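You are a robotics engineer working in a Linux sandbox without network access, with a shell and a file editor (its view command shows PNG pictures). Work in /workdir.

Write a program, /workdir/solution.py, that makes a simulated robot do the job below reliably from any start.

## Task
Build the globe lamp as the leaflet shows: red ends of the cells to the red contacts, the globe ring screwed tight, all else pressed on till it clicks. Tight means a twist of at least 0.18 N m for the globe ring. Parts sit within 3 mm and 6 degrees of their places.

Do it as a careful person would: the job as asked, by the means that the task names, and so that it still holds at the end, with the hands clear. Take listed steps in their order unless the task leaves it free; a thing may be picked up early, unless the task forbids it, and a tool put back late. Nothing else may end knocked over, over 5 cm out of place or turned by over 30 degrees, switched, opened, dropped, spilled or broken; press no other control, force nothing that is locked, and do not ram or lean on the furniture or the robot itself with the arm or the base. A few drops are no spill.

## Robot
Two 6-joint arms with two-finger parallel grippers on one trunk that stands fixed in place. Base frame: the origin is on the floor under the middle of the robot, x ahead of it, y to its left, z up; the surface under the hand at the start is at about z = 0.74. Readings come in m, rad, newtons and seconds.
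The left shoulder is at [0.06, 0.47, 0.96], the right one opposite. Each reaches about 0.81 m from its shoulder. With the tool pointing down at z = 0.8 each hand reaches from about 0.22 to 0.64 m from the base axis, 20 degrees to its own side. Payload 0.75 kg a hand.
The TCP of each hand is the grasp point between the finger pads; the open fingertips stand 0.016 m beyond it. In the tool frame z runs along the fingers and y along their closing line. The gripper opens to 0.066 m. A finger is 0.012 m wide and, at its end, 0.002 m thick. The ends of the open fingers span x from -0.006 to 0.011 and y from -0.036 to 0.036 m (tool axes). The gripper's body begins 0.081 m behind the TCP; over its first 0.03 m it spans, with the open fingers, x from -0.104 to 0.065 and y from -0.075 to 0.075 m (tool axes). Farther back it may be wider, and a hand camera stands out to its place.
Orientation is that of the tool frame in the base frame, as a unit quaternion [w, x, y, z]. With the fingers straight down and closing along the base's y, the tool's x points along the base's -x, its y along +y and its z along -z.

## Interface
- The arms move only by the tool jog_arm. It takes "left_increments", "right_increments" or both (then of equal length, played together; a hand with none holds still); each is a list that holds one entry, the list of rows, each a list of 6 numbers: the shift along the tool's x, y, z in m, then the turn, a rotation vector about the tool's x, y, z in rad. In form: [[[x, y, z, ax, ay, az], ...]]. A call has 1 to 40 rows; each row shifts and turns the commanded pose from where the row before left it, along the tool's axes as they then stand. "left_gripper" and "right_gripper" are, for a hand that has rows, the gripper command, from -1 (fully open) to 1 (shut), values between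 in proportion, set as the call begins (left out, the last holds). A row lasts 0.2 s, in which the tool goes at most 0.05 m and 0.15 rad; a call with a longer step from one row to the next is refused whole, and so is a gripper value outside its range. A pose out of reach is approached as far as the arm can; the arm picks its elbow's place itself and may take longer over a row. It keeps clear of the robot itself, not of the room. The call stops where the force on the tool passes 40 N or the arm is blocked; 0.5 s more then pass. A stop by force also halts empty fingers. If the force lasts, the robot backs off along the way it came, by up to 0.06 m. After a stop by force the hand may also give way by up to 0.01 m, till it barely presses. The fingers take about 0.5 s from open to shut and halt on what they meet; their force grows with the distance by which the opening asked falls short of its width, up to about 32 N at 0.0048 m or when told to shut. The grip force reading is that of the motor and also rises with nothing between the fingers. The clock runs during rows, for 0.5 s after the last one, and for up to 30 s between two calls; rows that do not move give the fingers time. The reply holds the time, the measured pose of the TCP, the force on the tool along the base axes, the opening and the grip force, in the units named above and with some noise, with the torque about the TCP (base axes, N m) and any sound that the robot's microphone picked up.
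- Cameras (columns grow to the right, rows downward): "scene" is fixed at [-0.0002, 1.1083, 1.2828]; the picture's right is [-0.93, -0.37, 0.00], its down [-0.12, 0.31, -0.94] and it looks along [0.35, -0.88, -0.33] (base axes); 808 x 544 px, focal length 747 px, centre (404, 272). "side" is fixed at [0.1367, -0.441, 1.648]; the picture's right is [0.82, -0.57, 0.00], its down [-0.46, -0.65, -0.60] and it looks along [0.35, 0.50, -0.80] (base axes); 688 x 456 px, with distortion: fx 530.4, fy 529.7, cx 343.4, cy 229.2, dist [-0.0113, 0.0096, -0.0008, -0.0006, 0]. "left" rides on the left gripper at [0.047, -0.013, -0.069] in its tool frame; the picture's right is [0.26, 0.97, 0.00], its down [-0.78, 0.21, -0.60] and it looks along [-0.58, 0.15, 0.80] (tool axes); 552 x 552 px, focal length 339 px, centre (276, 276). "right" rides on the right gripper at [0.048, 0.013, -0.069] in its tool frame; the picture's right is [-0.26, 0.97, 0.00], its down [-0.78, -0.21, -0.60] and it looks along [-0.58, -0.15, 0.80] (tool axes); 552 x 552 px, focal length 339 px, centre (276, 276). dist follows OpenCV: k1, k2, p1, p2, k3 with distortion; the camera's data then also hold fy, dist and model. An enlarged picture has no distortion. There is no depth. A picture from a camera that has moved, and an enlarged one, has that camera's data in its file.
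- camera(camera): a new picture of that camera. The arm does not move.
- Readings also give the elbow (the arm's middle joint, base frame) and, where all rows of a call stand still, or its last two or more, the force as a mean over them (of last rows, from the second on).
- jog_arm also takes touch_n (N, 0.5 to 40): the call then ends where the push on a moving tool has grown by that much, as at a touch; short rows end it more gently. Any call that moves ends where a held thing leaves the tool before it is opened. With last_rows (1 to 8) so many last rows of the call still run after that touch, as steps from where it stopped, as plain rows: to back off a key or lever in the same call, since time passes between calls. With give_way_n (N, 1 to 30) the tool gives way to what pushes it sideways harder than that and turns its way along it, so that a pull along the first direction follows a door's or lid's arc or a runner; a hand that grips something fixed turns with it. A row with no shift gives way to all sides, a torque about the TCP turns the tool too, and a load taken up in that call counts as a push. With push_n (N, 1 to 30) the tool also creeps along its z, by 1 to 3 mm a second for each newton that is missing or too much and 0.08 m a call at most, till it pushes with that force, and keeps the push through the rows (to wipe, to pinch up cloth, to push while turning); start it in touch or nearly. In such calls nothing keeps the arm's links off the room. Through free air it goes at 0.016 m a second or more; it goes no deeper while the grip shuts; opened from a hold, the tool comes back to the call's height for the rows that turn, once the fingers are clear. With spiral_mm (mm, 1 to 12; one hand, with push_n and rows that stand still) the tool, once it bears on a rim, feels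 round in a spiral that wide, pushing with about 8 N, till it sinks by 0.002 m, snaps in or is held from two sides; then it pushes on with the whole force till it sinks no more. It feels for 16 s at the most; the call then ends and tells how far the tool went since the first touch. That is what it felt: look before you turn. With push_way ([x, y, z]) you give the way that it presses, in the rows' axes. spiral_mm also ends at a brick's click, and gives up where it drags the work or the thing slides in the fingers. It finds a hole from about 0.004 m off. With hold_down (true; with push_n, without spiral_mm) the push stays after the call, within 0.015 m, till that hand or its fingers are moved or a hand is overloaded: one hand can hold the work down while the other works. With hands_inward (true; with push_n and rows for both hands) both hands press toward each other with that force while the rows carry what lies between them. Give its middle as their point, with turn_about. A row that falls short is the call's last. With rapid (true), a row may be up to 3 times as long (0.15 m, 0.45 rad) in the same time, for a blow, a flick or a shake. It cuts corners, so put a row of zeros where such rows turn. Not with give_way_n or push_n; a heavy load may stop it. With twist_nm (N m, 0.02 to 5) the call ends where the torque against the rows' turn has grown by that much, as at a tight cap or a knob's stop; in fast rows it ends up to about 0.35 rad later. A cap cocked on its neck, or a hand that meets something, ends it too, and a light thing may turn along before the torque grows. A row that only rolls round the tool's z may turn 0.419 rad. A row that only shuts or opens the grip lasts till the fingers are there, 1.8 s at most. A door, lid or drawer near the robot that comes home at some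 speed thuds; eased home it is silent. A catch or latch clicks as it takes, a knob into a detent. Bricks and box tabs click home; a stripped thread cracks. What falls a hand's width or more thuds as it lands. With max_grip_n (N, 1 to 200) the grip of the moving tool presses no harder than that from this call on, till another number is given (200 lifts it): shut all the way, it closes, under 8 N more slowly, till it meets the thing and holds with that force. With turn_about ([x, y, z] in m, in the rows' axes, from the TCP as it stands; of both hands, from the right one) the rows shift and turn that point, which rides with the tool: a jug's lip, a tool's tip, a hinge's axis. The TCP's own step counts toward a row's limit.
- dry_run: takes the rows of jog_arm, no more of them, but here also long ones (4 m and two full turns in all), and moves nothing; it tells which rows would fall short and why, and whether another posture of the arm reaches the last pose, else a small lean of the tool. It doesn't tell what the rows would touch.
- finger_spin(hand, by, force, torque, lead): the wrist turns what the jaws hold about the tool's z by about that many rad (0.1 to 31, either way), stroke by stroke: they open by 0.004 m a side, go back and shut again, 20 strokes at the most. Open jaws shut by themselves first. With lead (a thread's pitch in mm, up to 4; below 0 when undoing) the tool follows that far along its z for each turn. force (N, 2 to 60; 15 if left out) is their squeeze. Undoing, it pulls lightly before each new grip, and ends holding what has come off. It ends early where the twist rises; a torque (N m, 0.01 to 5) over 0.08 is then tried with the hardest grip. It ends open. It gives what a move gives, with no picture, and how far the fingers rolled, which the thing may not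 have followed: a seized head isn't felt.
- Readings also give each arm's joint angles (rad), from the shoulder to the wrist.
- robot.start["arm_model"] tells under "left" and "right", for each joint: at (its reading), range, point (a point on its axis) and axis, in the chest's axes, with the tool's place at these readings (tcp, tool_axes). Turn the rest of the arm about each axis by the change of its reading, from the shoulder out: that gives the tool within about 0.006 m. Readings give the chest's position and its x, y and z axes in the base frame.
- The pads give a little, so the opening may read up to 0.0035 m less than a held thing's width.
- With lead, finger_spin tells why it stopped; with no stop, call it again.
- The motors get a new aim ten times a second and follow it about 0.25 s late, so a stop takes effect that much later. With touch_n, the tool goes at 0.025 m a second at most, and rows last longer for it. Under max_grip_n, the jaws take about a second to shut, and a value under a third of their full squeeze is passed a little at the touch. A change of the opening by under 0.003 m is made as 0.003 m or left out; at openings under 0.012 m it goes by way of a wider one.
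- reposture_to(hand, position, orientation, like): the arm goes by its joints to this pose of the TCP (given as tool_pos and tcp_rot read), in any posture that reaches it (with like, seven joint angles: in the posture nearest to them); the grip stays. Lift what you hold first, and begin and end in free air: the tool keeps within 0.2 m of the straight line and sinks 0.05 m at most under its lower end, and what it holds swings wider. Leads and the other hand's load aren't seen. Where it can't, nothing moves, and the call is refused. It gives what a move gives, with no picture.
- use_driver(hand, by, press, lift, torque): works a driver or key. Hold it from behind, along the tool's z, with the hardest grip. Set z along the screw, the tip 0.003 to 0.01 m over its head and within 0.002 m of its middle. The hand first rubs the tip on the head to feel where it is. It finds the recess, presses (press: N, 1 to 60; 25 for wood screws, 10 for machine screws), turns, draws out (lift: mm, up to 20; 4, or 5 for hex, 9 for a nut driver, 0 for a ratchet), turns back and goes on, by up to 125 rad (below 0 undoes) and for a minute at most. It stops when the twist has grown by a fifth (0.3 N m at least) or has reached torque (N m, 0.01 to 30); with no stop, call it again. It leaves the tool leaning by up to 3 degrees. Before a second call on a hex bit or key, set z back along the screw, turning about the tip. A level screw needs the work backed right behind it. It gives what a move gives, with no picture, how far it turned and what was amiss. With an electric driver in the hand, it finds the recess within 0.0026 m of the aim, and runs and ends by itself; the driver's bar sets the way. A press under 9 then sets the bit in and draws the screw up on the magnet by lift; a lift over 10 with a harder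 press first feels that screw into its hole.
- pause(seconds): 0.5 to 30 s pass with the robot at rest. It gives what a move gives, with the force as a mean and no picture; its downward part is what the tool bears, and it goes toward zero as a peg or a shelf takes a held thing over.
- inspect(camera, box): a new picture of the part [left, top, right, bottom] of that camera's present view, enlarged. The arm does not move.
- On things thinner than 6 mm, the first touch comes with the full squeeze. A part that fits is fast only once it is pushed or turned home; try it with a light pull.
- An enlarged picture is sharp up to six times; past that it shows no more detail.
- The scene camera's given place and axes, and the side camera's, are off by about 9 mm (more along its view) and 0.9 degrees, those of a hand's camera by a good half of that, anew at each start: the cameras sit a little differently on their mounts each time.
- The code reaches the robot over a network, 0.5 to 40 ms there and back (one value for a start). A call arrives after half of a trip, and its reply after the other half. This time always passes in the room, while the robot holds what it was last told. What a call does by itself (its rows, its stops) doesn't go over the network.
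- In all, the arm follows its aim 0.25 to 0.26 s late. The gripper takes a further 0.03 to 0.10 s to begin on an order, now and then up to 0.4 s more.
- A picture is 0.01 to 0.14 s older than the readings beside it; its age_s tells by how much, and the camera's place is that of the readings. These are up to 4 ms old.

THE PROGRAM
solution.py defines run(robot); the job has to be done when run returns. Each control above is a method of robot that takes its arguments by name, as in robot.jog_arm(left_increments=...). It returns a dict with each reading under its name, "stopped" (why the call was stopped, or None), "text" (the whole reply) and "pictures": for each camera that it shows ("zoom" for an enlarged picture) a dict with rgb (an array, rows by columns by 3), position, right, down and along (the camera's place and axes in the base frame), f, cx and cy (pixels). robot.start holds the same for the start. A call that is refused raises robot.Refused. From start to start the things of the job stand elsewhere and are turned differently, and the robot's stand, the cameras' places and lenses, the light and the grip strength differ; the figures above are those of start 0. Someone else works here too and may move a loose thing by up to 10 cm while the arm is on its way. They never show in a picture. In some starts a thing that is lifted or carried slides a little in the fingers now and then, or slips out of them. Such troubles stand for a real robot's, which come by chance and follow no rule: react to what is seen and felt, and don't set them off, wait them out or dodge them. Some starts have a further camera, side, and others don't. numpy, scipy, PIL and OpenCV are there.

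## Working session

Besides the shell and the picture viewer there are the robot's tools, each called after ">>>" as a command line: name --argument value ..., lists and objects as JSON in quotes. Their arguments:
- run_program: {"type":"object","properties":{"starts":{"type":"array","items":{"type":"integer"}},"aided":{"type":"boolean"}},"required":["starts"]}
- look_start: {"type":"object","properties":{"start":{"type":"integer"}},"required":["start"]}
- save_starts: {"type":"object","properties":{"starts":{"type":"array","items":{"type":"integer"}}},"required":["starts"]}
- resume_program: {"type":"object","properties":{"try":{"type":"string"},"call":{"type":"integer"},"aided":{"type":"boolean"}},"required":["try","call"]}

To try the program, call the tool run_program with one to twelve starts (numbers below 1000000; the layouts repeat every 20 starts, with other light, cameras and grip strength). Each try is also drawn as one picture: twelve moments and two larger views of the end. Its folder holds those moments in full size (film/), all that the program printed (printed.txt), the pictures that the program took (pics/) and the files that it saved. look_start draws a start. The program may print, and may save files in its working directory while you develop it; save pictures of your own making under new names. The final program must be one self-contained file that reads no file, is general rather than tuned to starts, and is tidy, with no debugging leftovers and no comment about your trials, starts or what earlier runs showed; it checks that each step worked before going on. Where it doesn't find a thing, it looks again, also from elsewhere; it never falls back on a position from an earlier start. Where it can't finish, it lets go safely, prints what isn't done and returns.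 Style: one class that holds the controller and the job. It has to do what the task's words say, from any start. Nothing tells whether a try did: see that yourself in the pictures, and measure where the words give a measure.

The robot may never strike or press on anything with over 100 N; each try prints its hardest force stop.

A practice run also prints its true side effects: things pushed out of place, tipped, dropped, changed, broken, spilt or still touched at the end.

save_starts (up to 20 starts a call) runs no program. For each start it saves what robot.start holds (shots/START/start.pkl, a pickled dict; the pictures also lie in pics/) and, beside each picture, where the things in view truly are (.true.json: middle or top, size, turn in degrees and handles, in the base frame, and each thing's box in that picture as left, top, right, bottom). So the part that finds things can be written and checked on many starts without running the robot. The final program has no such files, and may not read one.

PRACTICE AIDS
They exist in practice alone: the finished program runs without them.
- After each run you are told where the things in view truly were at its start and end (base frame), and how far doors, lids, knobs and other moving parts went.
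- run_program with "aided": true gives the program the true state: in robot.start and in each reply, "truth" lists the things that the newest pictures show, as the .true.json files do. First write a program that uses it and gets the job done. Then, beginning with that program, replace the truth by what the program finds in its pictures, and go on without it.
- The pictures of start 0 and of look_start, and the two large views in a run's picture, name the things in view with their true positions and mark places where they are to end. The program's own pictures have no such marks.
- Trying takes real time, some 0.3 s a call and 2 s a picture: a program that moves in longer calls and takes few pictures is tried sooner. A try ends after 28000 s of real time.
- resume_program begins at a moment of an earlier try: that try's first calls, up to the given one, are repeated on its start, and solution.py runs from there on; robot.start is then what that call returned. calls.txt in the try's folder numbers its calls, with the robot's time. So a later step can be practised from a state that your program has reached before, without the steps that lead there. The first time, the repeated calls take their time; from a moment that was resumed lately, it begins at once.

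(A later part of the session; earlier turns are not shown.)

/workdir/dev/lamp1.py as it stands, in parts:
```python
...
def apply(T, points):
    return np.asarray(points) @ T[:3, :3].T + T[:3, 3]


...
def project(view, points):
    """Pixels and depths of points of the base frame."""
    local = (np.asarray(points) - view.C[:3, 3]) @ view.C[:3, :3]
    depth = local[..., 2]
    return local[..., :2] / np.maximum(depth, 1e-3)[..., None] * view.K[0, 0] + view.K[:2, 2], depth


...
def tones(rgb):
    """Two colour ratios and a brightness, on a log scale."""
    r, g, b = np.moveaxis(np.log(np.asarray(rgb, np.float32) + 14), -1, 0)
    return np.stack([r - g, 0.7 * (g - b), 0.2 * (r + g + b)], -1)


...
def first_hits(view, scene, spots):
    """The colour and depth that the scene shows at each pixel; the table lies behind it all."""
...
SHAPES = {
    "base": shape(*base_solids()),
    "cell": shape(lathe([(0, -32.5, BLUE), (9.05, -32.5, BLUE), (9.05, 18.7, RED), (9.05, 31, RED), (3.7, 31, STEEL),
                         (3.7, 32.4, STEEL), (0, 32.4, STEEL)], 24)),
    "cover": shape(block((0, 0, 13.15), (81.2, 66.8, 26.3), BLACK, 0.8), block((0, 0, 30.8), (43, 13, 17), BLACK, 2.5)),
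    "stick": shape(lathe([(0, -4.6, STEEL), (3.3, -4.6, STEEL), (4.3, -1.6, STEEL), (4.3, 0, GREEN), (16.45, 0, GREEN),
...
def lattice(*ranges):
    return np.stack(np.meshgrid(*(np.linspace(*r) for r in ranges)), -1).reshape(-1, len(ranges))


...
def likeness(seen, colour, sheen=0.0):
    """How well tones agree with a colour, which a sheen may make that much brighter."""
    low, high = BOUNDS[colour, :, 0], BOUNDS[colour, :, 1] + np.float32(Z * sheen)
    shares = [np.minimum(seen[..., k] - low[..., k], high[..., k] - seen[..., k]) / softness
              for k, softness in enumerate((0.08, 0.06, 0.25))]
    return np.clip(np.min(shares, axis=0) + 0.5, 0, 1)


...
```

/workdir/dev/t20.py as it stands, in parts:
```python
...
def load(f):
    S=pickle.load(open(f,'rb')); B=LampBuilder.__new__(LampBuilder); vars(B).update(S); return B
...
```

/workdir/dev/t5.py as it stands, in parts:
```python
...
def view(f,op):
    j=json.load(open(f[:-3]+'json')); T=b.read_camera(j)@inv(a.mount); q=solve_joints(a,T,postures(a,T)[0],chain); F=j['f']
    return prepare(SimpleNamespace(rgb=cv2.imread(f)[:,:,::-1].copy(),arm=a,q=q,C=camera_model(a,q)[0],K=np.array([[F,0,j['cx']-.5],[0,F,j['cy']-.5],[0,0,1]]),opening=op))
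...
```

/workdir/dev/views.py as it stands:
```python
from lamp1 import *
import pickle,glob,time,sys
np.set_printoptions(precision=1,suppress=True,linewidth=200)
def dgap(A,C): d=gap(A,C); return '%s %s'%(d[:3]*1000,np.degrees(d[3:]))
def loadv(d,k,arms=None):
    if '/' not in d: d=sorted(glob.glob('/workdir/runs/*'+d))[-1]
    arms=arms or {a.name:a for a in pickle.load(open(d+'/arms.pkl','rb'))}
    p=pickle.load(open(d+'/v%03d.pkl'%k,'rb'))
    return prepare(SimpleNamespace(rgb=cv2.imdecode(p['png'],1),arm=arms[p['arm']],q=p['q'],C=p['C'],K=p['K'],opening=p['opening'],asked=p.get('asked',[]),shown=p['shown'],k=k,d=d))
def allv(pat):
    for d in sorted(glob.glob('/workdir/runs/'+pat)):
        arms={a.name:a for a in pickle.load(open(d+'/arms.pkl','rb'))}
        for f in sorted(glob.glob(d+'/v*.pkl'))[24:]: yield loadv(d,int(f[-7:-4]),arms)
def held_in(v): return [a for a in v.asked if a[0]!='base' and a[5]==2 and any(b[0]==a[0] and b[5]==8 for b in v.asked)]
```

```bash
cd /workdir; cat src/a_geom.py src/b_calib.py
```

```text
"""Builds the globe lamp with two arms, guided by the hand cameras."""
from types import SimpleNamespace

import cv2
import numpy as np
from scipy.spatial import ConvexHull
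from scipy.spatial.transform import Rotation

MM = 0.001
TABLE = 0.74
X, Y, Z = np.eye(3)
JOINTS = [0, 1, 3, 4, 5, 6]
ARM_LENGTH, ELBOW_OFFSET = 0.606, 0.196
STRETCHED_TORQUES = np.array([9.0, 3.3, 0, 0.5])


# ---------------------------------------------------------------- poses

def unit(v):
    return v / (np.linalg.norm(v, axis=-1, keepdims=True) + 1e-12)


def rot(vector):
    return Rotation.from_rotvec(vector).as_matrix()


def rotvec(matrix):
    return Rotation.from_matrix(matrix[:3, :3]).as_rotvec()


def pose(position=(0, 0, 0), turn=(0, 0, 0)):
    """A 4 x 4 pose from a position and a rotation vector or matrix."""
    T = np.eye(4)
    T[:3, 3] = position
    T[:3, :3] = rot(turn) if np.ndim(turn) == 1 else Rotation.from_matrix(turn).as_matrix()
    return T


def inv(T):
    return np.linalg.inv(T)


def apply(T, points):
    return np.asarray(points) @ T[:3, :3].T + T[:3, 3]


def nudged(T, twist):
    """T shifted by twist[:3] and turned about its own origin by twist[3:], in base axes."""
    return pose(T[:3, 3] + twist[:3], rot(twist[3:]) @ T[:3, :3])


def gap(A, B):
    """The twist that takes B to A."""
    return np.r_[A[:3, 3] - B[:3, 3], rotvec(A[:3, :3] @ B[:3, :3].T)]


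def raised(T, height):
    return pose(Z * height) @ T


def lean_of(tools):
    return np.arccos(np.clip(-tools[..., 2, 2], -1, 1))


def lifted(tools, height):
    """Tool poses that are a height higher: back along their fingers, or straight up where those lean far."""
    way, tools = np.where(lean_of(tools)[..., None] > 0.9, -Z, tools[..., :3, 2]), tools.copy()
    tools[..., :3, 3] += way * (height / way[..., 2])[..., None]
    return tools


def heading(T):
    return np.arctan2(T[1, 0], T[0, 0])


def flat(x, y, yaw=0.0, z=TABLE):
    return pose((x, y, z), Z * yaw)


def downward(position, yaw, lean=0.0, towards=0.0):
    """A tool pose whose camera looks along yaw and whose fingers lean towards a direction."""
    leaning = rot(lean * np.array([np.sin(towards), -np.cos(towards), 0]))
    return pose(position, leaning @ rot(Z * yaw) @ np.diag([-1.0, 1, -1]))


def angle_about(axis, a, b):
    return np.arctan2((np.cross(a, b) * axis).sum(-1), (a * b).sum(-1))


def wrap(angle):
    return (angle + np.pi) % (2 * np.pi) - np.pi


def cauchy(error, scale):
    return 1 / (1 + (error / scale) ** 2)


# ---------------------------------------------------------------- arm kinematics
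# An arm's errors: mount shift (3), mount tilt (2), joint offsets (6), sag of four joints (4),
# camera shift (3) and camera turn (3).

ERROR_SPREAD = np.r_[0.004, 0.004, 0.008, [0.008] * 2, [0.012] * 3, [0.06] * 3, [0.003] * 4,
                     [0.006] * 3, [0.007] * 3]


def chain(arm, q):
    """The nominal tool pose at joint angles q, with each joint's axis and a point on it."""
    turns = Rotation.from_rotvec(arm.axes * (q - arm.at)[:, None]).as_matrix()
    R, t = np.eye(3), np.zeros(3)
    axes, points = np.empty((6, 3)), np.empty((6, 3))
    for i in range(6):
        axes[i], points[i] = R @ arm.axes[i], R @ arm.points[i] + t
        R = R @ turns[i]
        t = points[i] - R @ arm.points[i]
    T = np.eye(4)
    T[:3, :3], T[:3, 3] = R, t
    return T @ arm.tool_at, axes, points


def twists(axes, points, at):
    """How a frame at the given place moves for a turn about each axis (one column each)."""
    return np.vstack([np.cross(axes, at - points).T, axes.T])


def weight_torques(T, axes, points):
    """Rough torques of the arm's own weight on its second to fifth joint."""
    masses = np.array([(points[1] + points[2]) / 2, (points[2] + points[4]) / 2, (points[4] + T[:3, 3]) / 2])
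    levers = [(masses[first:] - points[j]).sum(0) for j, first in ((1, 0), (2, 1), (3, 2), (4, 2))]
    return (axes[1:5] * np.cross(levers, -7.5 * Z)).sum(1)


def true_chain(arm, q):
    """As chain, but where the arm really is when its joints read q."""
    e = arm.errors
    sag = np.r_[0, e[11:15] * weight_torques(*chain(arm, q)), 0]
    T, axes, points = chain(arm, q + e[5:11] + sag)
    mount = pose(arm.shoulder + e[:3], np.r_[e[3:5], 0]) @ pose(-arm.shoulder)
    return mount @ T, axes @ mount[:3, :3].T, apply(mount, points)


def camera_mount(arm):
    return nudged(arm.mount, arm.errors[15:])


def camera_model(arm, q):
    """The hand camera's true pose at q and its derivative by the arm's errors."""
    T, axes, points = true_chain(arm, q)
    C = T @ camera_mount(arm)
    joints = twists(axes, points, C[:3, 3])
    return C, np.hstack([np.eye(6, 3), twists(np.eye(2, 3), arm.shoulder, C[:3, 3]), joints,
                         joints[:, 1:5] * weight_torques(T, axes, points), np.kron(np.eye(2), T[:3, :3])])


def solve_joints(arm, T, q, model=true_chain):
    """Joint angles near q that put the tool at T, or None."""
    q = np.array(q, float)
    for _ in range(40):
        now, axes, points = model(arm, q)
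        error = gap(T, now)
        if np.abs(error).max() < 2e-6:
            return q
        J = twists(axes, points, now[:3, 3])
        step = np.linalg.solve(J.T @ J + 1e-7 * np.eye(6), J.T @ error)
        q += step / max(1, np.abs(step).max() / 0.4)
    return None


def postures(arm, tools):
    """The elbow-up joint angles for a stack of tool poses, and each wrist's distance from the shoulder."""
    e = arm.errors
    mount = rot(np.r_[e[3:5], 0])
    closing, along = tools[..., :3, 1] @ mount, tools[..., :3, 2] @ mount
    wrist = (tools[..., :3, 3] - arm.shoulder - e[:3]) @ mount - arm.hand_length * along
    reach, out = np.linalg.norm(wrist, axis=-1), unit(wrist * (1, 1, 0))
    half_bend = np.arccos(np.minimum(reach / ARM_LENGTH, 1))
    slope = np.arccos(wrist[..., 2] / reach) + half_bend
    forearm = np.sin(slope)[..., None] * out + np.cos(slope)[..., None] * Z
    hinge = unit(np.cross(forearm, along))
    q = np.stack([-arm.side * np.arctan2(out[..., 1], out[..., 0]), slope - 2 * half_bend - ELBOW_OFFSET,
                  2 * half_bend + ELBOW_OFFSET, arm.side * angle_about(-forearm, np.cross(Z, out), hinge),
                  angle_about(hinge, forearm, along), arm.side * angle_about(-along, hinge, closing)], -1)
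    return q - e[5:11] - np.r_[0, e[11:15] * STRETCHED_TORQUES, 0], reach


def joint_limits(arm):
    """The joints' ranges, short of their stops and of the postures in which two of them line up."""
    return (np.maximum(arm.range[:, 0] + 0.02, (-2, -2, 0.4, -1.7, 0.16, -4)),
            np.minimum(arm.range[:, 1] - 0.02, (2, 2, 2.8, 1.7, 4, 4)))


def joints_for(arm, T):
    """The joint angles that put the tool at T, or near it where it is out of reach."""
    q, _ = postures(arm, T)
    limited = np.clip(q, *joint_limits(arm))
    limited[1] -= (limited[2] - q[2]) / 2
    exact = solve_joints(arm, T, q) if (limited == q).all() else None
    return np.clip(limited, *joint_limits(arm)) if exact is None else exact


def line(arm, q, T, step):
    """Joint angles that take the tool along a straight line to T, easing in and out."""
    start, goal, path = true_chain(arm, q)[0], joints_for(arm, T), []
    shift = (true_chain(arm, goal)[0] - start)[:3, 3]
    count = max(np.linalg.norm(shift) / step, np.abs(goal - q).max() / (3.5 * step))
    for t in np.linspace(0, 1, int(1.3 * count) + 3)[1:]:
        t = 0.6 * t * t * (3 - 2 * t) + 0.4 * t
        guess = q + t * (goal - q)
        point = solve_joints(arm, pose(start[:3, 3] + t * shift, true_chain(arm, guess)[0][:3, :3]), guess)
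        path.append(guess if point is None or np.abs(point - guess).max() > 0.8 else point)
    return path


# ---------------------------------------------------------------- pictures
# A view holds a picture (rgb), its intrinsics (K), its camera pose (C), its arm and that arm's joints.

MAP_CORNER, MAP_STEP, MAP_SHAPE = np.array([0.1, -0.75]), 1.0 * MM, (800, 1500)


def project(view, points):
    """Pixels and depths of points of the base frame."""
    local = (np.asarray(points) - view.C[:3, 3]) @ view.C[:3, :3]
    depth = local[..., 2]
    return local[..., :2] / np.maximum(depth, 1e-3)[..., None] * view.K[0, 0] + view.K[:2, 2], depth


def rays(view, pixels):
    local = (np.asarray(pixels, float) - view.K[:2, 2]) / view.K[0, 0]
    return local @ view.C[:3, :2].T + view.C[:3, 2]


def on_plane(view, pixels, z=TABLE):
    d = rays(view, pixels)
    return view.C[:3, 3] + d * (z - view.C[2, 3]) / d[..., 2:]


def map_points(step=1, z=TABLE):
    rows, cols = np.mgrid[:MAP_SHAPE[0]:step, :MAP_SHAPE[1]:step] * MAP_STEP
    return np.dstack([rows + MAP_CORNER[0], cols + MAP_CORNER[1], np.full(rows.shape, z)])


def map_to_picture(view, z=TABLE, step=1):
    """The homography from a map of the plane at height z (rows along x) to a view's picture."""
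    x, y, height = np.r_[MAP_CORNER, z] - view.C[:3, 3]
    s = MAP_STEP * step
    return view.K @ view.C[:3, :3].T @ np.array([[0, s, x], [s, 0, y], [0, 0, height]])


def to_map(view, image, z=TABLE, step=1):
    """An image of the view's size as seen from straight above on the plane at height z."""
    H = map_to_picture(view, z, step)
    shape = (MAP_SHAPE[0] // step, MAP_SHAPE[1] // step)
    out = cv2.warpPerspective(image, H, shape[::-1], flags=cv2.INTER_LINEAR | cv2.WARP_INVERSE_MAP)
    ahead = np.float32(H[2, 0] * np.arange(shape[1])) + np.float32(H[2, 1] * np.arange(shape[0]) + H[2, 2])[:, None] > 0.02
    return cv2.copyTo(out, ahead.view(np.uint8))


def steep(view, limit):
    """Which pixels look down within a limit (the cosine to the vertical)."""
    rows, cols = np.indices(view.rgb.shape[:2])
    return unit(rays(view, np.dstack([cols, rows])))[..., 2] < -limit


def table_colour(views):
    """The commonest lit colour straight under the cameras."""
    seen = np.vstack([v.rgb[:140:4, ::4].reshape(-1, 3) for v in views]).astype(float)
    return np.median(seen[seen.max(1) > 60], axis=0)


def table_mask(view, colour):
    ratio = np.log((cv2.GaussianBlur(view.rgb, (0, 0), 1.5) + 4.0) / (colour + 4))
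    like = (np.ptp(ratio, axis=2) < 0.3) & (np.abs(ratio.mean(2)) < 0.8)
    closed = cv2.morphologyEx(like.astype(np.uint8), cv2.MORPH_CLOSE, np.ones((9, 9), np.uint8))
    return cv2.erode(closed, np.ones((7, 7), np.uint8)) & steep(view, 0.43)


def grain(view, mask):
    """The table's grain on the map, and where it is valid."""
    valid = (to_map(view, mask.astype(np.float32)) > 0.99).astype(np.float32)
    grey = to_map(view, np.log(cv2.GaussianBlur(view.rgb.sum(2, dtype=np.float32), (0, 0), 0.7) + 30)) * valid
    fine, coarse = (cv2.GaussianBlur(grey, (0, 0), s) / (cv2.GaussianBlur(valid, (0, 0), s) + 1e-6) for s in (0.9, 8))
    return np.clip(128 + 950 * (fine - coarse) * valid, 0, 255).astype(np.uint8), valid.astype(np.uint8)


def map_pixels(view, spots):
    return cv2.perspectiveTransform(np.asarray(spots, float)[None], map_to_picture(view))[0]


def rough_matches(views, grains):
    """Pixel pairs of the same spots of the table, for camera poses that are still degrees off."""
    sift, matcher, found, pairs = cv2.SIFT_create(1200, contrastThreshold=0.02), cv2.BFMatcher(), [], []
    for image, valid in grains:
        keys = {k.pt: cv2.KeyPoint(*k.pt, k.size, 0, k.response, k.octave)
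                for k in sift.detect(image, cv2.erode(valid, np.ones((11, 11), np.uint8)))}
        keys, descriptors = sift.compute(image, list(keys.values()))
        found.append((np.array([k.pt for k in keys]), descriptors))
    for i, (a, first) in enumerate(found):
        for j, (b, second) in enumerate(found[:i]):
            if min(len(a), len(b)) < 20:
                continue
            good = np.array([(m.queryIdx, m.trainIdx) for m, other in matcher.knnMatch(first, second, 2)
                             if m.distance < 0.8 * other.distance
                             and np.abs(a[m.queryIdx] - b[m.trainIdx]).max() * MAP_STEP < 0.1])
            if len(good) >= 12:
                _, agree = cv2.findHomography(a[good[:, 0]], b[good[:, 1]], cv2.RANSAC, 1.5)
                good = good[agree[:, 0] > 0]
            if len(good) >= 12:
                pairs.append((i, j, map_pixels(views[i], a[good[:, 0]]), map_pixels(views[j], b[good[:, 1]])))
    return pairs


def fine_matches(views, grains):
    """Many exact pixel pairs, for camera poses that are nearly right."""
    inner = [cv2.erode(valid, np.ones((31, 31), np.uint8))[::16, ::16] > 0 for _, valid in grains]
    pairs = []
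    for i in range(len(views)):
        for j in range(i):
            a = np.argwhere(inner[i] & inner[j])[:, ::-1].astype(np.float32) * 16
            if len(a) < 6:
                continue
            b, ok, error = cv2.calcOpticalFlowPyrLK(grains[i][0], grains[j][0], a, None, winSize=(29, 29), maxLevel=0)
            good = (ok[:, 0] > 0) & (np.abs(a - b).max(1) < 4) & (error[:, 0] <= np.percentile(error, 85))
            if good.sum() >= 5:
                pairs.append((i, j, map_pixels(views[i], a[good]), map_pixels(views[j], b[good])))
    return pairs


def ground_shift(view, pixels):
    """Where pixels lie on the table, and how that moves with the camera."""
    points = on_plane(view, pixels)
    d = points - view.C[:3, 3]
    slide = np.concatenate([np.broadcast_to(np.eye(2), (len(d), 2, 2)), -d[:, :2, None] / d[:, 2:, None]], 2)
    return points[:, :2], np.concatenate([slide, np.cross(d[:, None], slide)], 2)


def adjust(arms, views, pairs, scales):
    """Finds the arms' errors and the views' poses that make the matches agree; gives the median miss."""
    count, size = 6 * len(views), len(ERROR_SPREAD)
    own = {arm.name: count + size * k + np.arange(size) for k, arm in enumerate(arms)}
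    stray = 1 / np.repeat([0.3 * MM, 0.0012], 3)
    misses = [np.array([np.inf])]
    for scale in scales:
        H, g, misses = np.zeros((count + size * len(arms),) * 2), np.zeros(count + size * len(arms)), misses[:1]

        def add(index, J, residual):
            H[np.ix_(index, index)] += J.T @ J
            g[index] += J.T @ residual

        for i, j, a, b in pairs:
            (first, Ja), (second, Jb) = ground_shift(views[i], a), ground_shift(views[j], b)
            residual, J = first - second, np.concatenate([Ja, -Jb], 2)
            heights = views[i].C[2, 3] + views[j].C[2, 3] - 2 * TABLE
            J[:, :, [2, 8]] -= residual[:, :, None] / heights
            misses.append(np.linalg.norm(residual, axis=1))
            spread = scale * heights / 0.5
            weight = np.sqrt(cauchy(misses[-1], spread)) / (2 * spread)
            add(np.r_[6 * i:6 * i + 6, 6 * j:6 * j + 6], (J * weight[:, None, None]).reshape(-1, 12),
                (residual * weight[:, None]).ravel())
        for i, view in enumerate(views):
            C, J = camera_model(view.arm, view.q)
            add(np.r_[6 * i:6 * i + 6, own[view.arm.name]], np.hstack([np.eye(6), -J]) * stray[:, None],
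                gap(view.C, C) * stray)
        for arm in arms:
            add(own[arm.name], np.diag(1 / ERROR_SPREAD), arm.errors / ERROR_SPREAD)
        step = -np.linalg.solve(H, g)
        for i, view in enumerate(views):
            view.C = nudged(view.C, step[6 * i:6 * i + 6])
        for arm in arms:
            arm.errors = arm.errors + step[own[arm.name]]
    return np.median(np.concatenate(misses))


def calibrate(arms, views):
    """Learns the arms' errors from the table's grain; gives the median miss of the matches."""
    colour = table_colour(views)
    masks = [table_mask(view, colour) for view in views]
    for match, scales in ((rough_matches, np.geomspace(30, 0.6, 10)), (fine_matches, np.geomspace(1, 0.35, 5))):
        pairs = match(views, [grain(view, mask) for view, mask in zip(views, masks)])
        miss = adjust(arms, views, pairs, scales * MM)
    return miss
```

```bash
cd /workdir; cat src/e_plan.py
```

```text
# ---------------------------------------------------------------- room for the hand, and ways to grip

PAD, TIP = np.array([3.6, 0, 11]) * MM, np.array([3.5, 0, 15.6]) * MM
FULL_OPENING = 66 * MM
GRID_CORNER, GRID_STEP, GRID_SHAPE = np.array([-0.1, -0.9]), 2 * MM, (600, 900)
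STAND = (shape(block((0, 0, 48), (410, 1600, 96), BLACK)), flat(0, 0))
LEANS = np.radians(np.r_[-56:57:8, -52, 52])
RELAY_COST = 1.5
SPARE = np.array([0.2, 0.1, 0.2, 0.4, 0.2, 0.35])


def lattice(*ranges):
    return np.stack(np.meshgrid(*(np.linspace(*r) for r in ranges)), -1).reshape(-1, len(ranges))


def finger_section(z):
    """A finger's back, front and outside at a tool z."""
    return [np.interp(-z / MM, (-15.6, 27, 81), row) * MM for row in ((-2, -17, -37), (9, 20, 32), (2.2, 20, 42))]


FINGER_POINTS = np.vstack([lattice((back, front, 3), (0, outside, 2), (z, z, 1))
                           for z in np.array([15.6, 9, 2, -6, -16, -27, -39, -58, -81]) * MM
                           for back, front, outside in [finger_section(z)]])
BODY_POINTS = np.vstack([lattice((-40, 40, 4), (-75, 75, 7), (-111, -81, 2)), lattice((42, 66, 2), (-24, 24, 3), (-85, -62, 2)),
                         lattice((-112, -64, 3), (-25, 25, 3), (-140, -98, 2)),
                         lattice((-40, 40, 2), (-40, 40, 3), (-240, -150, 3))]) * MM


def fingers_at(opening):
    return np.vstack([(FINGER_POINTS + Y * opening / 2) * (1, side, 1) for side in (1, -1)])


def opening_for(width, play=14 * MM):
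    return np.minimum(width + play, FULL_OPENING)


def letting_go(width):
    return opening_for(width, 8 * MM)


def placed(poses, points):
    """The points as each of the poses carries them."""
    return points @ np.swapaxes(poses[..., :3, :3], -1, -2) + poses[..., None, :3, 3]


def middle_of(mesh):
    return (mesh.points.min(0) + mesh.points.max(0)) / 2


def box_of(mesh, spacing):
    """Points all through the box round a shape."""
    return lattice(*[(a, b, int((b - a) / spacing) + 2) for a, b in zip(mesh.points.min(0), mesh.points.max(0))])


def top_of(thing):
    return apply(thing.T, thing.mesh.points)[:, 2].max()


def cells_of(points):
    cells = np.round((np.asarray(points)[..., :2] - GRID_CORNER) / GRID_STEP).astype(int)
    return tuple(np.clip(cells[..., k], 0, GRID_SHAPE[k] - 1) for k in (0, 1))


def relief(scene):
    """The height of a scene and the robot's stand, on a grid over the table."""
    heights = np.full(GRID_SHAPE, TABLE, np.float32)
    faces = np.vstack([corners[normals[:, 2] > 1e-9] for entry in scene + [STAND] for corners, normals in [faces_of(*entry)]])
    faces = faces[np.argsort(faces[..., 2].max(1))]
    for corners, top in zip(np.dstack(cells_of(faces)[::-1]).astype(np.int32), faces[..., 2].max(1)):
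        cv2.fillConvexPoly(heights, corners, float(top))
    return heights


def room_in(scene):
    """A scene's relief, widened by each of some margins (mm)."""
    heights = relief(scene)
    return {margin: cv2.dilate(heights, cv2.getStructuringElement(cv2.MORPH_ELLIPSE, (margin + 1,) * 2))
            for margin in (0, 2, 10, 24)}


def headroom(heights, points):
    """How far sets of points stay above a relief."""
    return (points[..., 2] - heights[cells_of(points)]).min(-1)


def strain(arm, tools):
    """What it costs an arm to work at each tool pose; infinite where it can't."""
    (q, reach), (low, high) = postures(arm, tools), joint_limits(arm)
    spare = (np.minimum(q - low, high - q) / SPARE).min(-1)
    cost = (np.maximum(reach - 0.5, 0) / 0.08) ** 2 + 0.5 * (lean_of(tools) / 0.6) ** 2 + 0.02 * q[..., 5] ** 2
    return np.where((spare > 0.1) & (reach > 0.2), cost + 3 * np.maximum(1 - spare, 0) ** 2, np.inf)


def crowding(tools, openings, room):
    """What it costs that the hand comes near other things; infinite where it would touch them."""
    cost = np.zeros(len(tools))
    for opening in np.unique(openings):
        mine = openings == opening
        fingers, body = placed(tools[mine], fingers_at(opening)), placed(tools[mine], BODY_POINTS)
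        near = 0.3 * (headroom(room[10], fingers) < MM) + 0.3 * (headroom(room[24], body) < 15 * MM)
        cost[mine] = np.where((headroom(room[2], fingers) < MM) | (headroom(room[10], body) < 6 * MM), np.inf, near)
    return cost


def effort(arm, tools, openings, room):
    """The strain and crowding of each tool pose, with the forearm kept off the scene too."""
    cost = strain(arm, tools)
    able = np.isfinite(cost)
    wrist = placed(tools[able], -Z[None] * arm.hand_length)
    forearm = wrist + (arm.shoulder - wrist) * np.linspace(0.08, 0.4, 5)[:, None]
    cost[able] += np.where(headroom(room[24], forearm) < 0.05, np.inf, crowding(tools[able], openings[able], room))
    return cost


def lying(T):
    return abs(T[2, 2]) < 0.6


def level(T):
    return T[2, 2] > np.cos(np.radians(3))


def circle(count):
    return np.arange(count) * 2 * np.pi / count


def spins(count):
    return np.array([pose(turn=Z * angle) for angle in circle(count)])


def leaning_tools(closing, leans):
    """Tool poses at the origin for each closing axis and each lean about it."""
    y = np.repeat(closing, len(leans), 0)
    down, leans = unit(y * y[:, 2:] - Z), np.tile(leans, len(closing))[:, None]
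    z = down * np.cos(leans) + np.cross(y, down) * np.sin(leans)
    tools = np.tile(np.eye(4), (len(y), 1, 1))
    tools[:, :3, :3] = np.dstack([np.cross(y, z), y, z])
    return tools


def closing_axes(way, T):
    if way is ROUND:
        first, count = (unit(np.cross(Z, T[:3, 2])), 48) if lying(T) else (T[:3, 1], 24)
        axes = Rotation.from_rotvec(np.outer(circle(count), T[:3, 2])).apply(first)
    else:
        axes = np.outer((1, -1), T[:3, :3] @ unit(np.array(way)))
    return axes[np.abs(axes[:, 2]) < 0.55]


def grasps(thing, T):
    """The ways to hold a thing at pose T: the tool's pose, the same in the thing's frame, the width and a cost.
    A lying thing's frame is rolled so that the fingers close along its y."""
    found = []
    for point, way, width, floor, short in PARTS[thing.kind].holds:
        tools = leaning_tools(closing_axes(way, T), LEANS)
        tools[:, :3, 3] = apply(T, point) - tools[:, :3, :3] @ (PAD + Z * short)
        floor = apply(T, thing.mesh.points)[:, 2].min() if lying(T) else T[2, 3] + floor
        lowest = placed(tools, fingers_at(opening_for(width)))[..., 2].min(1)
        shallow = np.maximum(floor + 1.6 * MM - lowest, 0) / -tools[:, 2, 2]
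        tools[:, :3, 3] -= shallow[:, None] * tools[:, :3, 2]
        held = inv(T) @ tools
        x, y, z = np.moveaxis(placed(inv(held), thing.mesh.points), 2, 0)
        back, front, outside = finger_section(z)
        beside = (np.abs(y) > width / 2 + 1.5 * MM) & (np.abs(y) < opening_for(width) / 2 + outside)
        good = (shallow < 3.2 * MM) & ~(beside & (x > back - MM) & (x < front + MM) & (z < TIP[2]) & (z > -0.081)).any(1)
        if lying(T) and way is ROUND:
            held = np.array([pose(turn=Z * np.arctan(G[0, 1] / G[1, 1])) @ G for G in held])
        lever = tools[:, :3, 1] @ np.cross(T[:3, :3] @ (middle_of(thing.mesh) - point), Z)
        cost = 0.3 * bool(found) + 0.1 * shallow / MM + 2 * tools[:, 2, 1] ** 2 + (lever / 0.035) ** 2
        found.append([a[good] for a in (tools, held, np.full(len(good), width), cost)])
    return [np.concatenate(column) for column in zip(*found)]


def above(thing, tools, spare=0.02):
    """The tool poses, lifted till the fingertips clear a thing."""
    return lifted(tools, top_of(thing) + spare + TIP[2] - tools[..., 2, 3])


def some_of_each(order, widths, count):
    """Of grasps in some order, the first ones of each width."""
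    return np.concatenate([order[widths[order] == width][:count] for width in np.unique(widths)] or [order])


def picks(arms, thing, room):
    """For each arm, the grasps with which it can take a thing where it lies, or the one that holds it now."""
    for arm in arms:
        if arm.load is thing:
            return [SimpleNamespace(arm=arm, tools=thing.T @ arm.held[None], held=arm.held[None],
                                    widths=np.array([arm.width]), costs=np.zeros(1), slack=0.15)]
    tools, held, widths, costs = grasps(thing, thing.T)
    own = cv2.dilate(relief([(thing.mesh, thing.T)]), np.ones((5, 5), np.uint8))
    costs = np.where(headroom(own, placed(tools, BODY_POINTS)) < 6 * MM, np.inf, costs)
    found = []
    for arm in arms:
        cost = costs + effort(arm, tools, opening_for(widths), room)
        cost += 0.1 * effort(arm, above(thing, tools), opening_for(widths), room)
        best = some_of_each(np.argsort(cost)[:np.isfinite(cost).sum()], widths, 150)
        found.append(SimpleNamespace(arm=arm, tools=tools[best], held=held[best], widths=widths[best],
                                     costs=cost[best], slack=0.0))
    return found


def cheapest_move(options, goals, room, lean=1.0, extra=0.0):
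    """The best arm, grasp and goal for carrying a thing to one of some poses, each with an extra cost."""
    best = SimpleNamespace(cost=np.inf)
    for option in options:
        tools = goals[:, None] @ option.held
        askew = np.maximum(lean_of(tools) - lean, np.abs(tools[..., 2, 1]) - 0.2) > option.slack
        fixed = np.where(askew, np.inf, option.costs + np.reshape(extra, (-1, 1)))
        rough = fixed + strain(option.arm, tools)
        i, j = np.unravel_index(np.argsort(rough, None)[:min(np.isfinite(rough).sum(), 1500)], rough.shape)
        if len(i):
            ends = raised(tools[i, j], 0.02 * option.slack)
            cost = fixed[i, j] + effort(option.arm, ends, letting_go(option.widths[j]), room)
            cost += 0.1 * strain(option.arm, raised(tools[i, j], 0.04))
            k = cost.argmin()
            if cost[k] < best.cost:
                best = SimpleNamespace(cost=cost[k], arm=option.arm, tool=option.tools[j[k]], held=option.held[j[k]],
                                       width=option.widths[j[k]], goal=goals[i[k]])
    return best


def free_spots(thing, rest, room):
    """Poses at which a thing could be put on the table, and the cost of their nearness to other things."""
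    places = np.array([pose(place) for place in lattice((0.26, 0.61, 15), (-0.35, 0.35, 29), (0, 0, 1))])
    spots = (places[:, None] @ spins(12) @ rest).reshape(-1, 4, 4)
    free = cv2.distanceTransform((room[0] < TABLE + MM).astype(np.uint8), cv2.DIST_L2, 5) * GRID_STEP
    clear = free[cells_of(placed(spots, box_of(thing.mesh, 0.03)))].min(1)
    return spots[clear > 0.018], (np.maximum(0.06 - clear[clear > 0.018], 0) / 0.045) ** 2


def table_grasps(thing, rests):
    """Some of the grasps that the bare table allows, and for each rest which of them it allows."""
    bare, found = room_in([]), []
    for rest in rests:
        tools, held, widths, costs = grasps(thing, flat(0.6, 0, 0, 0) @ rest)
        good = np.flatnonzero(np.isfinite(crowding(tools, opening_for(widths), bare)) & (np.abs(tools[:, 2, 1]) < 0.1))
        some = some_of_each(np.random.default_rng(0).permutation(good), widths, 80)
        found.append((held[some], widths[some], costs[some]))
    held, widths, costs = (np.concatenate(column) for column in zip(*found))
    tools = [flat(0.6, 0, 0, 0) @ rest @ held for rest in rests]
    allowed = [np.isfinite(crowding(t, opening_for(widths), bare)) & (np.abs(t[:, 2, 1]) < 0.1) & (lean_of(t) < 1) for t in tools]
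    return held, widths, costs, allowed


def relay_spots(arms, thing, seats, room):
    """Where a part could be put down to be gripped anew, and what it would cost from there to its seat."""
    spec = PARTS[thing.kind]
    rests = spec.rests if lying(thing.T) and not lying(spec.rests[0]) else spec.rests[:1]
    held, widths, costs, allowed = table_grasps(thing, rests)
    ends = (seats[:, None] @ held).reshape(-1, 4, 4)
    onward = np.hstack([np.where(lean_of(ends) > spec.lean, np.inf, effort(arm, ends, np.tile(letting_go(widths), len(seats)), room))
                        .reshape(len(seats), -1).min(0) for arm in arms])
    spots, nearness = zip(*[free_spots(thing, rest, room) for rest in rests])
    strains = np.vstack([np.hstack([np.where(ok, strain(arm, some[:, None] @ held) + costs, np.inf) for arm in arms])
                         for some, ok in zip(spots, allowed)])
    for _ in range(3):
        values = (strains + onward).min(1) + np.concatenate(nearness) + RELAY_COST
        onward = np.minimum(onward, (strains + values[:, None]).min(0))
    best = np.argsort(values)[:1500]
    return np.concatenate(spots)[best], values[best]


def mounting_costs(arms, thing, options, bases):
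    """Roughly what it would cost to bring a part to its seat, for each of some poses of the base."""
    spec, bare = PARTS[thing.kind], room_in([(SHAPES["base"], flat(0.6, 0))])
    held, widths, costs, _ = table_grasps(thing, spec.rests[:1])
    relay = RELAY_COST * (2.5 if thing.kind == "cell" else 1)
    total = np.full(len(bases), 30.0)
    for option in options + [SimpleNamespace(arm=arm, held=held, widths=widths, costs=costs + relay) for arm in arms]:
        tools = ((spec.seats[0] @ spins(spec.turns))[:, None] @ option.held).reshape(-1, 4, 4)
        cost = crowding(flat(0.6, 0) @ tools, np.tile(letting_go(option.widths), spec.turns), bare)
        cost += np.where(lean_of(tools) > spec.lean, np.inf, np.tile(option.costs, spec.turns))
        some = np.argsort(cost + np.random.default_rng(0).random(len(cost)))[:min(np.isfinite(cost).sum(), 40)]
        if len(some):
            total = np.minimum(total, (strain(option.arm, bases[:, None] @ tools[some]) + cost[some]).min(1))
    return total


def next_move(arms, thing, seat, room, relays=3):
    """How a part goes on: straight to its seat, or first to a spot where it can be gripped anew."""
    spec = PARTS[thing.kind]
    options, seats = picks(arms, thing, room), seat @ spins(spec.turns)
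    best = cheapest_move(options, seats, room, spec.lean)
    best.final = True
    if relays and best.cost > RELAY_COST + 0.5:
        spots, values = relay_spots(arms, thing, seats, room)
        for _ in range(relays ** 2):
            move = cheapest_move(options, spots, room, extra=values)
            if move.cost > best.cost - 0.4 or move.cost == np.inf:
                break
            there = SimpleNamespace(kind=thing.kind, mesh=thing.mesh, T=move.goal)
            apart = np.abs(spots - move.goal)[:, :3].max(1) @ (1, 1, 1, 25)
            extra = RELAY_COST + next_move(arms, there, seat, room, relays - 1).cost - values[apart.argmin()]
            values[apart < 1.3] += np.clip(extra, 0.1, 3)
            move.cost, move.final = move.cost + max(extra, 0), False
            best = min(best, move, key=lambda m: m.cost)
    return best


def base_move(arms, base, parts, room):
    """The move that takes the base to where the parts go on most easily, and what it would cost to leave it."""
    spots, nearness = free_spots(base, lies(), room(base))
    spots, cost = np.concatenate([spots, base.T[None]]), np.r_[3 * nearness, 1 if level(base.T) else np.inf]
    cost += (spots[:, 1, 3] / 0.25) ** 2
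    for thing in parts:
        cost += mounting_costs(arms, thing, picks(arms, thing, room(thing)), spots)
    cost += 3 * np.min([strain(arm, ring_grip(arm, spots @ PARTS["ring"].seats[0])) for arm in arms], axis=0)
    best = np.argsort(cost[:-1])[:600]
    return cheapest_move(picks(arms, base, room(base)), spots[best], room(base), extra=cost[best]), cost[-1]


def ring_grip(arm, rings):
    """The upright tool poses that hold rings on their axis, with the wrist in the middle of its roll."""
    tools = np.zeros_like(rings)
    tools[..., 3] = rings[..., 3] + (0, 0, 20.5 * MM, 0)
    tools[..., :3, 0] = unit((arm.shoulder - rings[..., :3, 3]) * (1, 1, 0))
    tools[..., :3, 1], tools[..., :3, 2] = np.cross(-Z, tools[..., :3, 0]), -Z
    return tools
```

```bash
cd /workdir/dev; cat t22.py | head -30; grep -h "SAY Trouble" ../runs/0{29,31,33,34,35}_*/log.txt | sed -E 's/^\[[^]]*\] //' | sort | uniq -c | sort -rn; nproc
```

```text
from views import *
import collections
R=collections.defaultdict(list)
for v in allv(sys.argv[1]):
    for kind,mesh,T0,spread,others,search,T1,q1 in [a for a in v.asked if a[5]==2 and any(b[0]==a[0] and b[5]==8 for b in v.asked)]:
        th=SimpleNamespace(kind=kind,mesh=mesh,T=T0); tool=true_chain(v.arm,v.q)[0]
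        if not in_sight(v,th,others): print(v.d[-7:],v.k,kind,'hidden'); continue
        T,q=match_held(v,th,tool,others); s=1000*np.linalg.norm(apply(inv(T)@tool-inv(T0)@tool,PAD)); R[kind].append(s)
        if q<0.55 or s>2.5 or abs(gap(T,T0)[3:]).max()>0.08: print(v.d[-7:],v.k,kind,'q %.2f slid %.1f'%(q,s),dgap(T,T0))
print({k:(len(x),np.percentile(x,90).round(1).item()) for k,x in R.items()})
     21 SAY Trouble: the base is not where it was
     14 SAY Trouble: the stick is out of the hands' reach
      7 SAY Trouble: the ring is not seen on the neck
      4 SAY Trouble: the cover was missed
      4 SAY Trouble: the cell is out of the hands' reach
      3 SAY Trouble: the stick doesn't enter its seat
      3 SAY Trouble: the globe is not where it was
      2 SAY Trouble: the stick has slid in the fingers
      2 SAY Trouble: the cover is not where it was
      2 SAY Trouble: the cell is not where it was
      1 SAY Trouble: the stick is not in its seat
      1 SAY Trouble: the ring has slid in the fingers
      1 SAY Trouble: the ring doesn't enter its seat
      1 SAY Trouble: the hat is not where it was
      1 SAY Trouble: the globe was missed
      1 SAY Trouble: the globe has slid in the fingers
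      1 SAY Trouble: the cover slipped out of the fingers
      1 SAY Trouble: the cell slipped out of the fingers
      1 SAY Trouble: stopped in row 2 (right hand): the force on the tool passed its limit at 44 N (the readings are from after the stop); the commanded pose is now the measured one
      1 SAY Trouble: stopped in row 13 (right hand): the held thing left the tool; the commanded pose is now the measured one
2
```

```bash
cd /workdir/dev; cat views.py; grep -n "not where it was" ../runs/0{29,31,33,34,35}_*/log.txt | grep SAY | sed -E 's/.*runs\///; s/\/log.txt:[0-9]*:/ /; s/SAY Trouble: the //; s/ is not where it was//' | tr '\n' ';'
```

```text
from lamp1 import *
import pickle,glob,time,sys
np.set_printoptions(precision=1,suppress=True,linewidth=200)
def dgap(A,C): d=gap(A,C); return '%s %s'%(d[:3]*1000,np.degrees(d[3:]))
def loadv(d,k,arms=None):
    if '/' not in d: d=sorted(glob.glob('/workdir/runs/*'+d))[-1]
    arms=arms or {a.name:a for a in pickle.load(open(d+'/arms.pkl','rb'))}
    p=pickle.load(open(d+'/v%03d.pkl'%k,'rb'))
    return prepare(SimpleNamespace(rgb=cv2.imdecode(p['png'],1),arm=arms[p['arm']],q=p['q'],C=p['C'],K=p['K'],opening=p['opening'],asked=p.get('asked',[]),shown=p['shown'],k=k,d=d))
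def allv(pat):
    for d in sorted(glob.glob('/workdir/runs/'+pat)):
        arms={a.name:a for a in pickle.load(open(d+'/arms.pkl','rb'))}
        for f in sorted(glob.glob(d+'/v*.pkl'))[24:]: yield loadv(d,int(f[-7:-4]),arms)
def held_in(v): return [a for a in v.asked if a[0]!='base' and a[5]==2 and any(b[0]==a[0] and b[5]==8 for b in v.asked)]
029_start34 [201 370] base;029_start34 [215 414] base;029_start34 [229 458] base;029_start34 [243 502] base;029_start34 [257 546] base;029_start34 [271 590] base;029_start34 [285 635] base;029_start36 [394 668] base;029_start36 [441 746] hat;029_start40 [254 444] base;029_start44 [258 467] base;029_start44 [268 500] base;029_start44 [278 534] base;029_start44 [288 567] base;029_start44 [298 600] base;029_start44 [308 633] base;029_start44 [318 666] base;031_start45 [221 402] globe;031_start47 [56 162] base;031_start47 [234 454] cover;033_start53 [57 163] base;034_start57 [237 406] globe;034_start62 [55 154] base;034_start68 [173 331] cover;034_start70 [250 472] globe;034_start78 [56 163] base;034_start78 [90 252] cell;034_start78 [101 282] cell;035_start80 [55 158] base;
```

```bash
cd /workdir/dev; cat > t23.py <<'E'
from views import *
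def shares(view,mesh,T,others):
    pixels,depth=project(view,apply(T,mesh.points))
    if depth.min()<0.03: return 0,0,0
    lo,hi=pixels.min(0),pixels.max(0)
    spots=lattice(*zip(lo,hi,(24,24))).astype(int)
    colours,depth=first_hits(view,[(mesh,T)],spots)
    on=depth<100
    inside=((spots>=0)&(spots<552)).all(1)
    s=np.clip(spots,0,551)
    seen=inside&(depth<first_hits(view,others,spots)[1])&view.free[s[:,1],s[:,0]]
    return seen.sum()/max(on.sum(),1), likeness(view.tones[s[:,1],s[:,0]],colours,0.25)[seen].sum()/(seen.sum()+1e-9), np.linalg.norm(T[:3,3]-view.C[:3,3])
order=['cell','cell','cover','stick','globe','ring','tighten','hat']
for d in sorted(glob.glob('/workdir/runs/'+sys.argv[1])):
    arms={a.name:a for a in pickle.load(open(d+'/arms.pkl','rb'))}
    st=[pickle.load(open(f,'rb')) for f in sorted(glob.glob(d+'/state*.pkl'),key=lambda f:int(f.split('state')[-1][:-4]))][1:]
    n=len(glob.glob(d+'/v*.pkl')); R={}
    for i,s in enumerate(st):
        for k in range(s['k']+1,(st[i+1]['k'] if i+1<len(st) else n)+1):
            v=loadv(d,k,arms)
            moving=[(SHAPES[kind],x[0]) for kind,x in v.shown.items()]
            for t in s['things']:
                if t.kind in ('base',order[i],'leaflet','cell rest','wooden ring') or t.lost: continue
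                f,a,dist=shares(v,t.mesh,t.T,[(o.mesh,o.T) for o in s['things'] if o is not t and o.T is not None]+moving)
                if f>0.6 and dist<0.35: R.setdefault(t.kind,[]).append((k,a))
    print(d[-7:],' | '.join('%s n%d min%.2f'%(kind,len(x),min(a for k,a in x)) if min(a for k,a in x)>0.4 else kind+' '+' '.join('%d:%d'%(k,a*10) for k,a in x) for kind,x in R.items()),flush=True)
E
(python3 t23.py '03[13]_*' > o1.txt &  python3 t23.py '03[45]_*' > o2.txt; wait); cat o1.txt o2.txt
```

```text
start34 ring n5 min0.81
start43 globe n3 min1.00 | ring n6 min0.69 | hat n5 min0.68
start44 cover n5 min0.78 | stick n2 min0.88
start45 cover n9 min0.75 | globe 42:0 43:0 | ring n1 min0.98
start46 stick n10 min0.80 | hat n5 min0.91 | ring n2 min0.72
start47 stick n8 min0.44 | hat n4 min0.83 | cover n1 min0.97
start47 stick n6 min0.68 | hat n15 min0.76
start49 cover n3 min0.79 | hat n2 min0.97
start53 hat n13 min0.84 | ring n14 min0.73 | stick n3 min0.83
start57 cover n3 min0.85 | hat n12 min0.93 | ring n12 min0.87
start58 stick n10 min0.75 | hat n11 min0.90
start59 globe n2 min0.99 | hat n1 min0.95
start57 cover n3 min0.84 | ring n1 min0.96
start61 hat 28:9 33:9 34:9 35:9 41:9 45:9 48:9 49:9 62:9 66:9 67:9 68:9 69:9 70:9 71:2 72:9 73:9 75:9 76:9 77:9 79:9 81:9
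start62 stick n9 min0.79 | globe n7 min0.92 | cover n2 min0.88
start68 globe n4 min1.00 | stick n5 min0.74 | ring n1 min0.92
start70 stick n10 min0.83 | globe n1 min1.00
start78 stick n12 min0.77 | hat n9 min0.89
start61 ring n3 min0.97 | globe n1 min1.00 | hat n9 min0.79 | stick n1 min0.96
start68 globe n3 min1.00 | stick n2 min0.73
start78 stick n10 min0.75 | hat n11 min0.89
start79 cover n1 min0.96 | globe n2 min1.00 | hat n1 min0.98 | ring n1 min0.88
start80 stick n3 min0.77 | ring n2 min0.96 | cover n4 min0.92 | globe n3 min0.94 | hat n1 min0.96
start81 ring n3 min0.98 | globe n1 min1.00 | hat n8 min0.77
```

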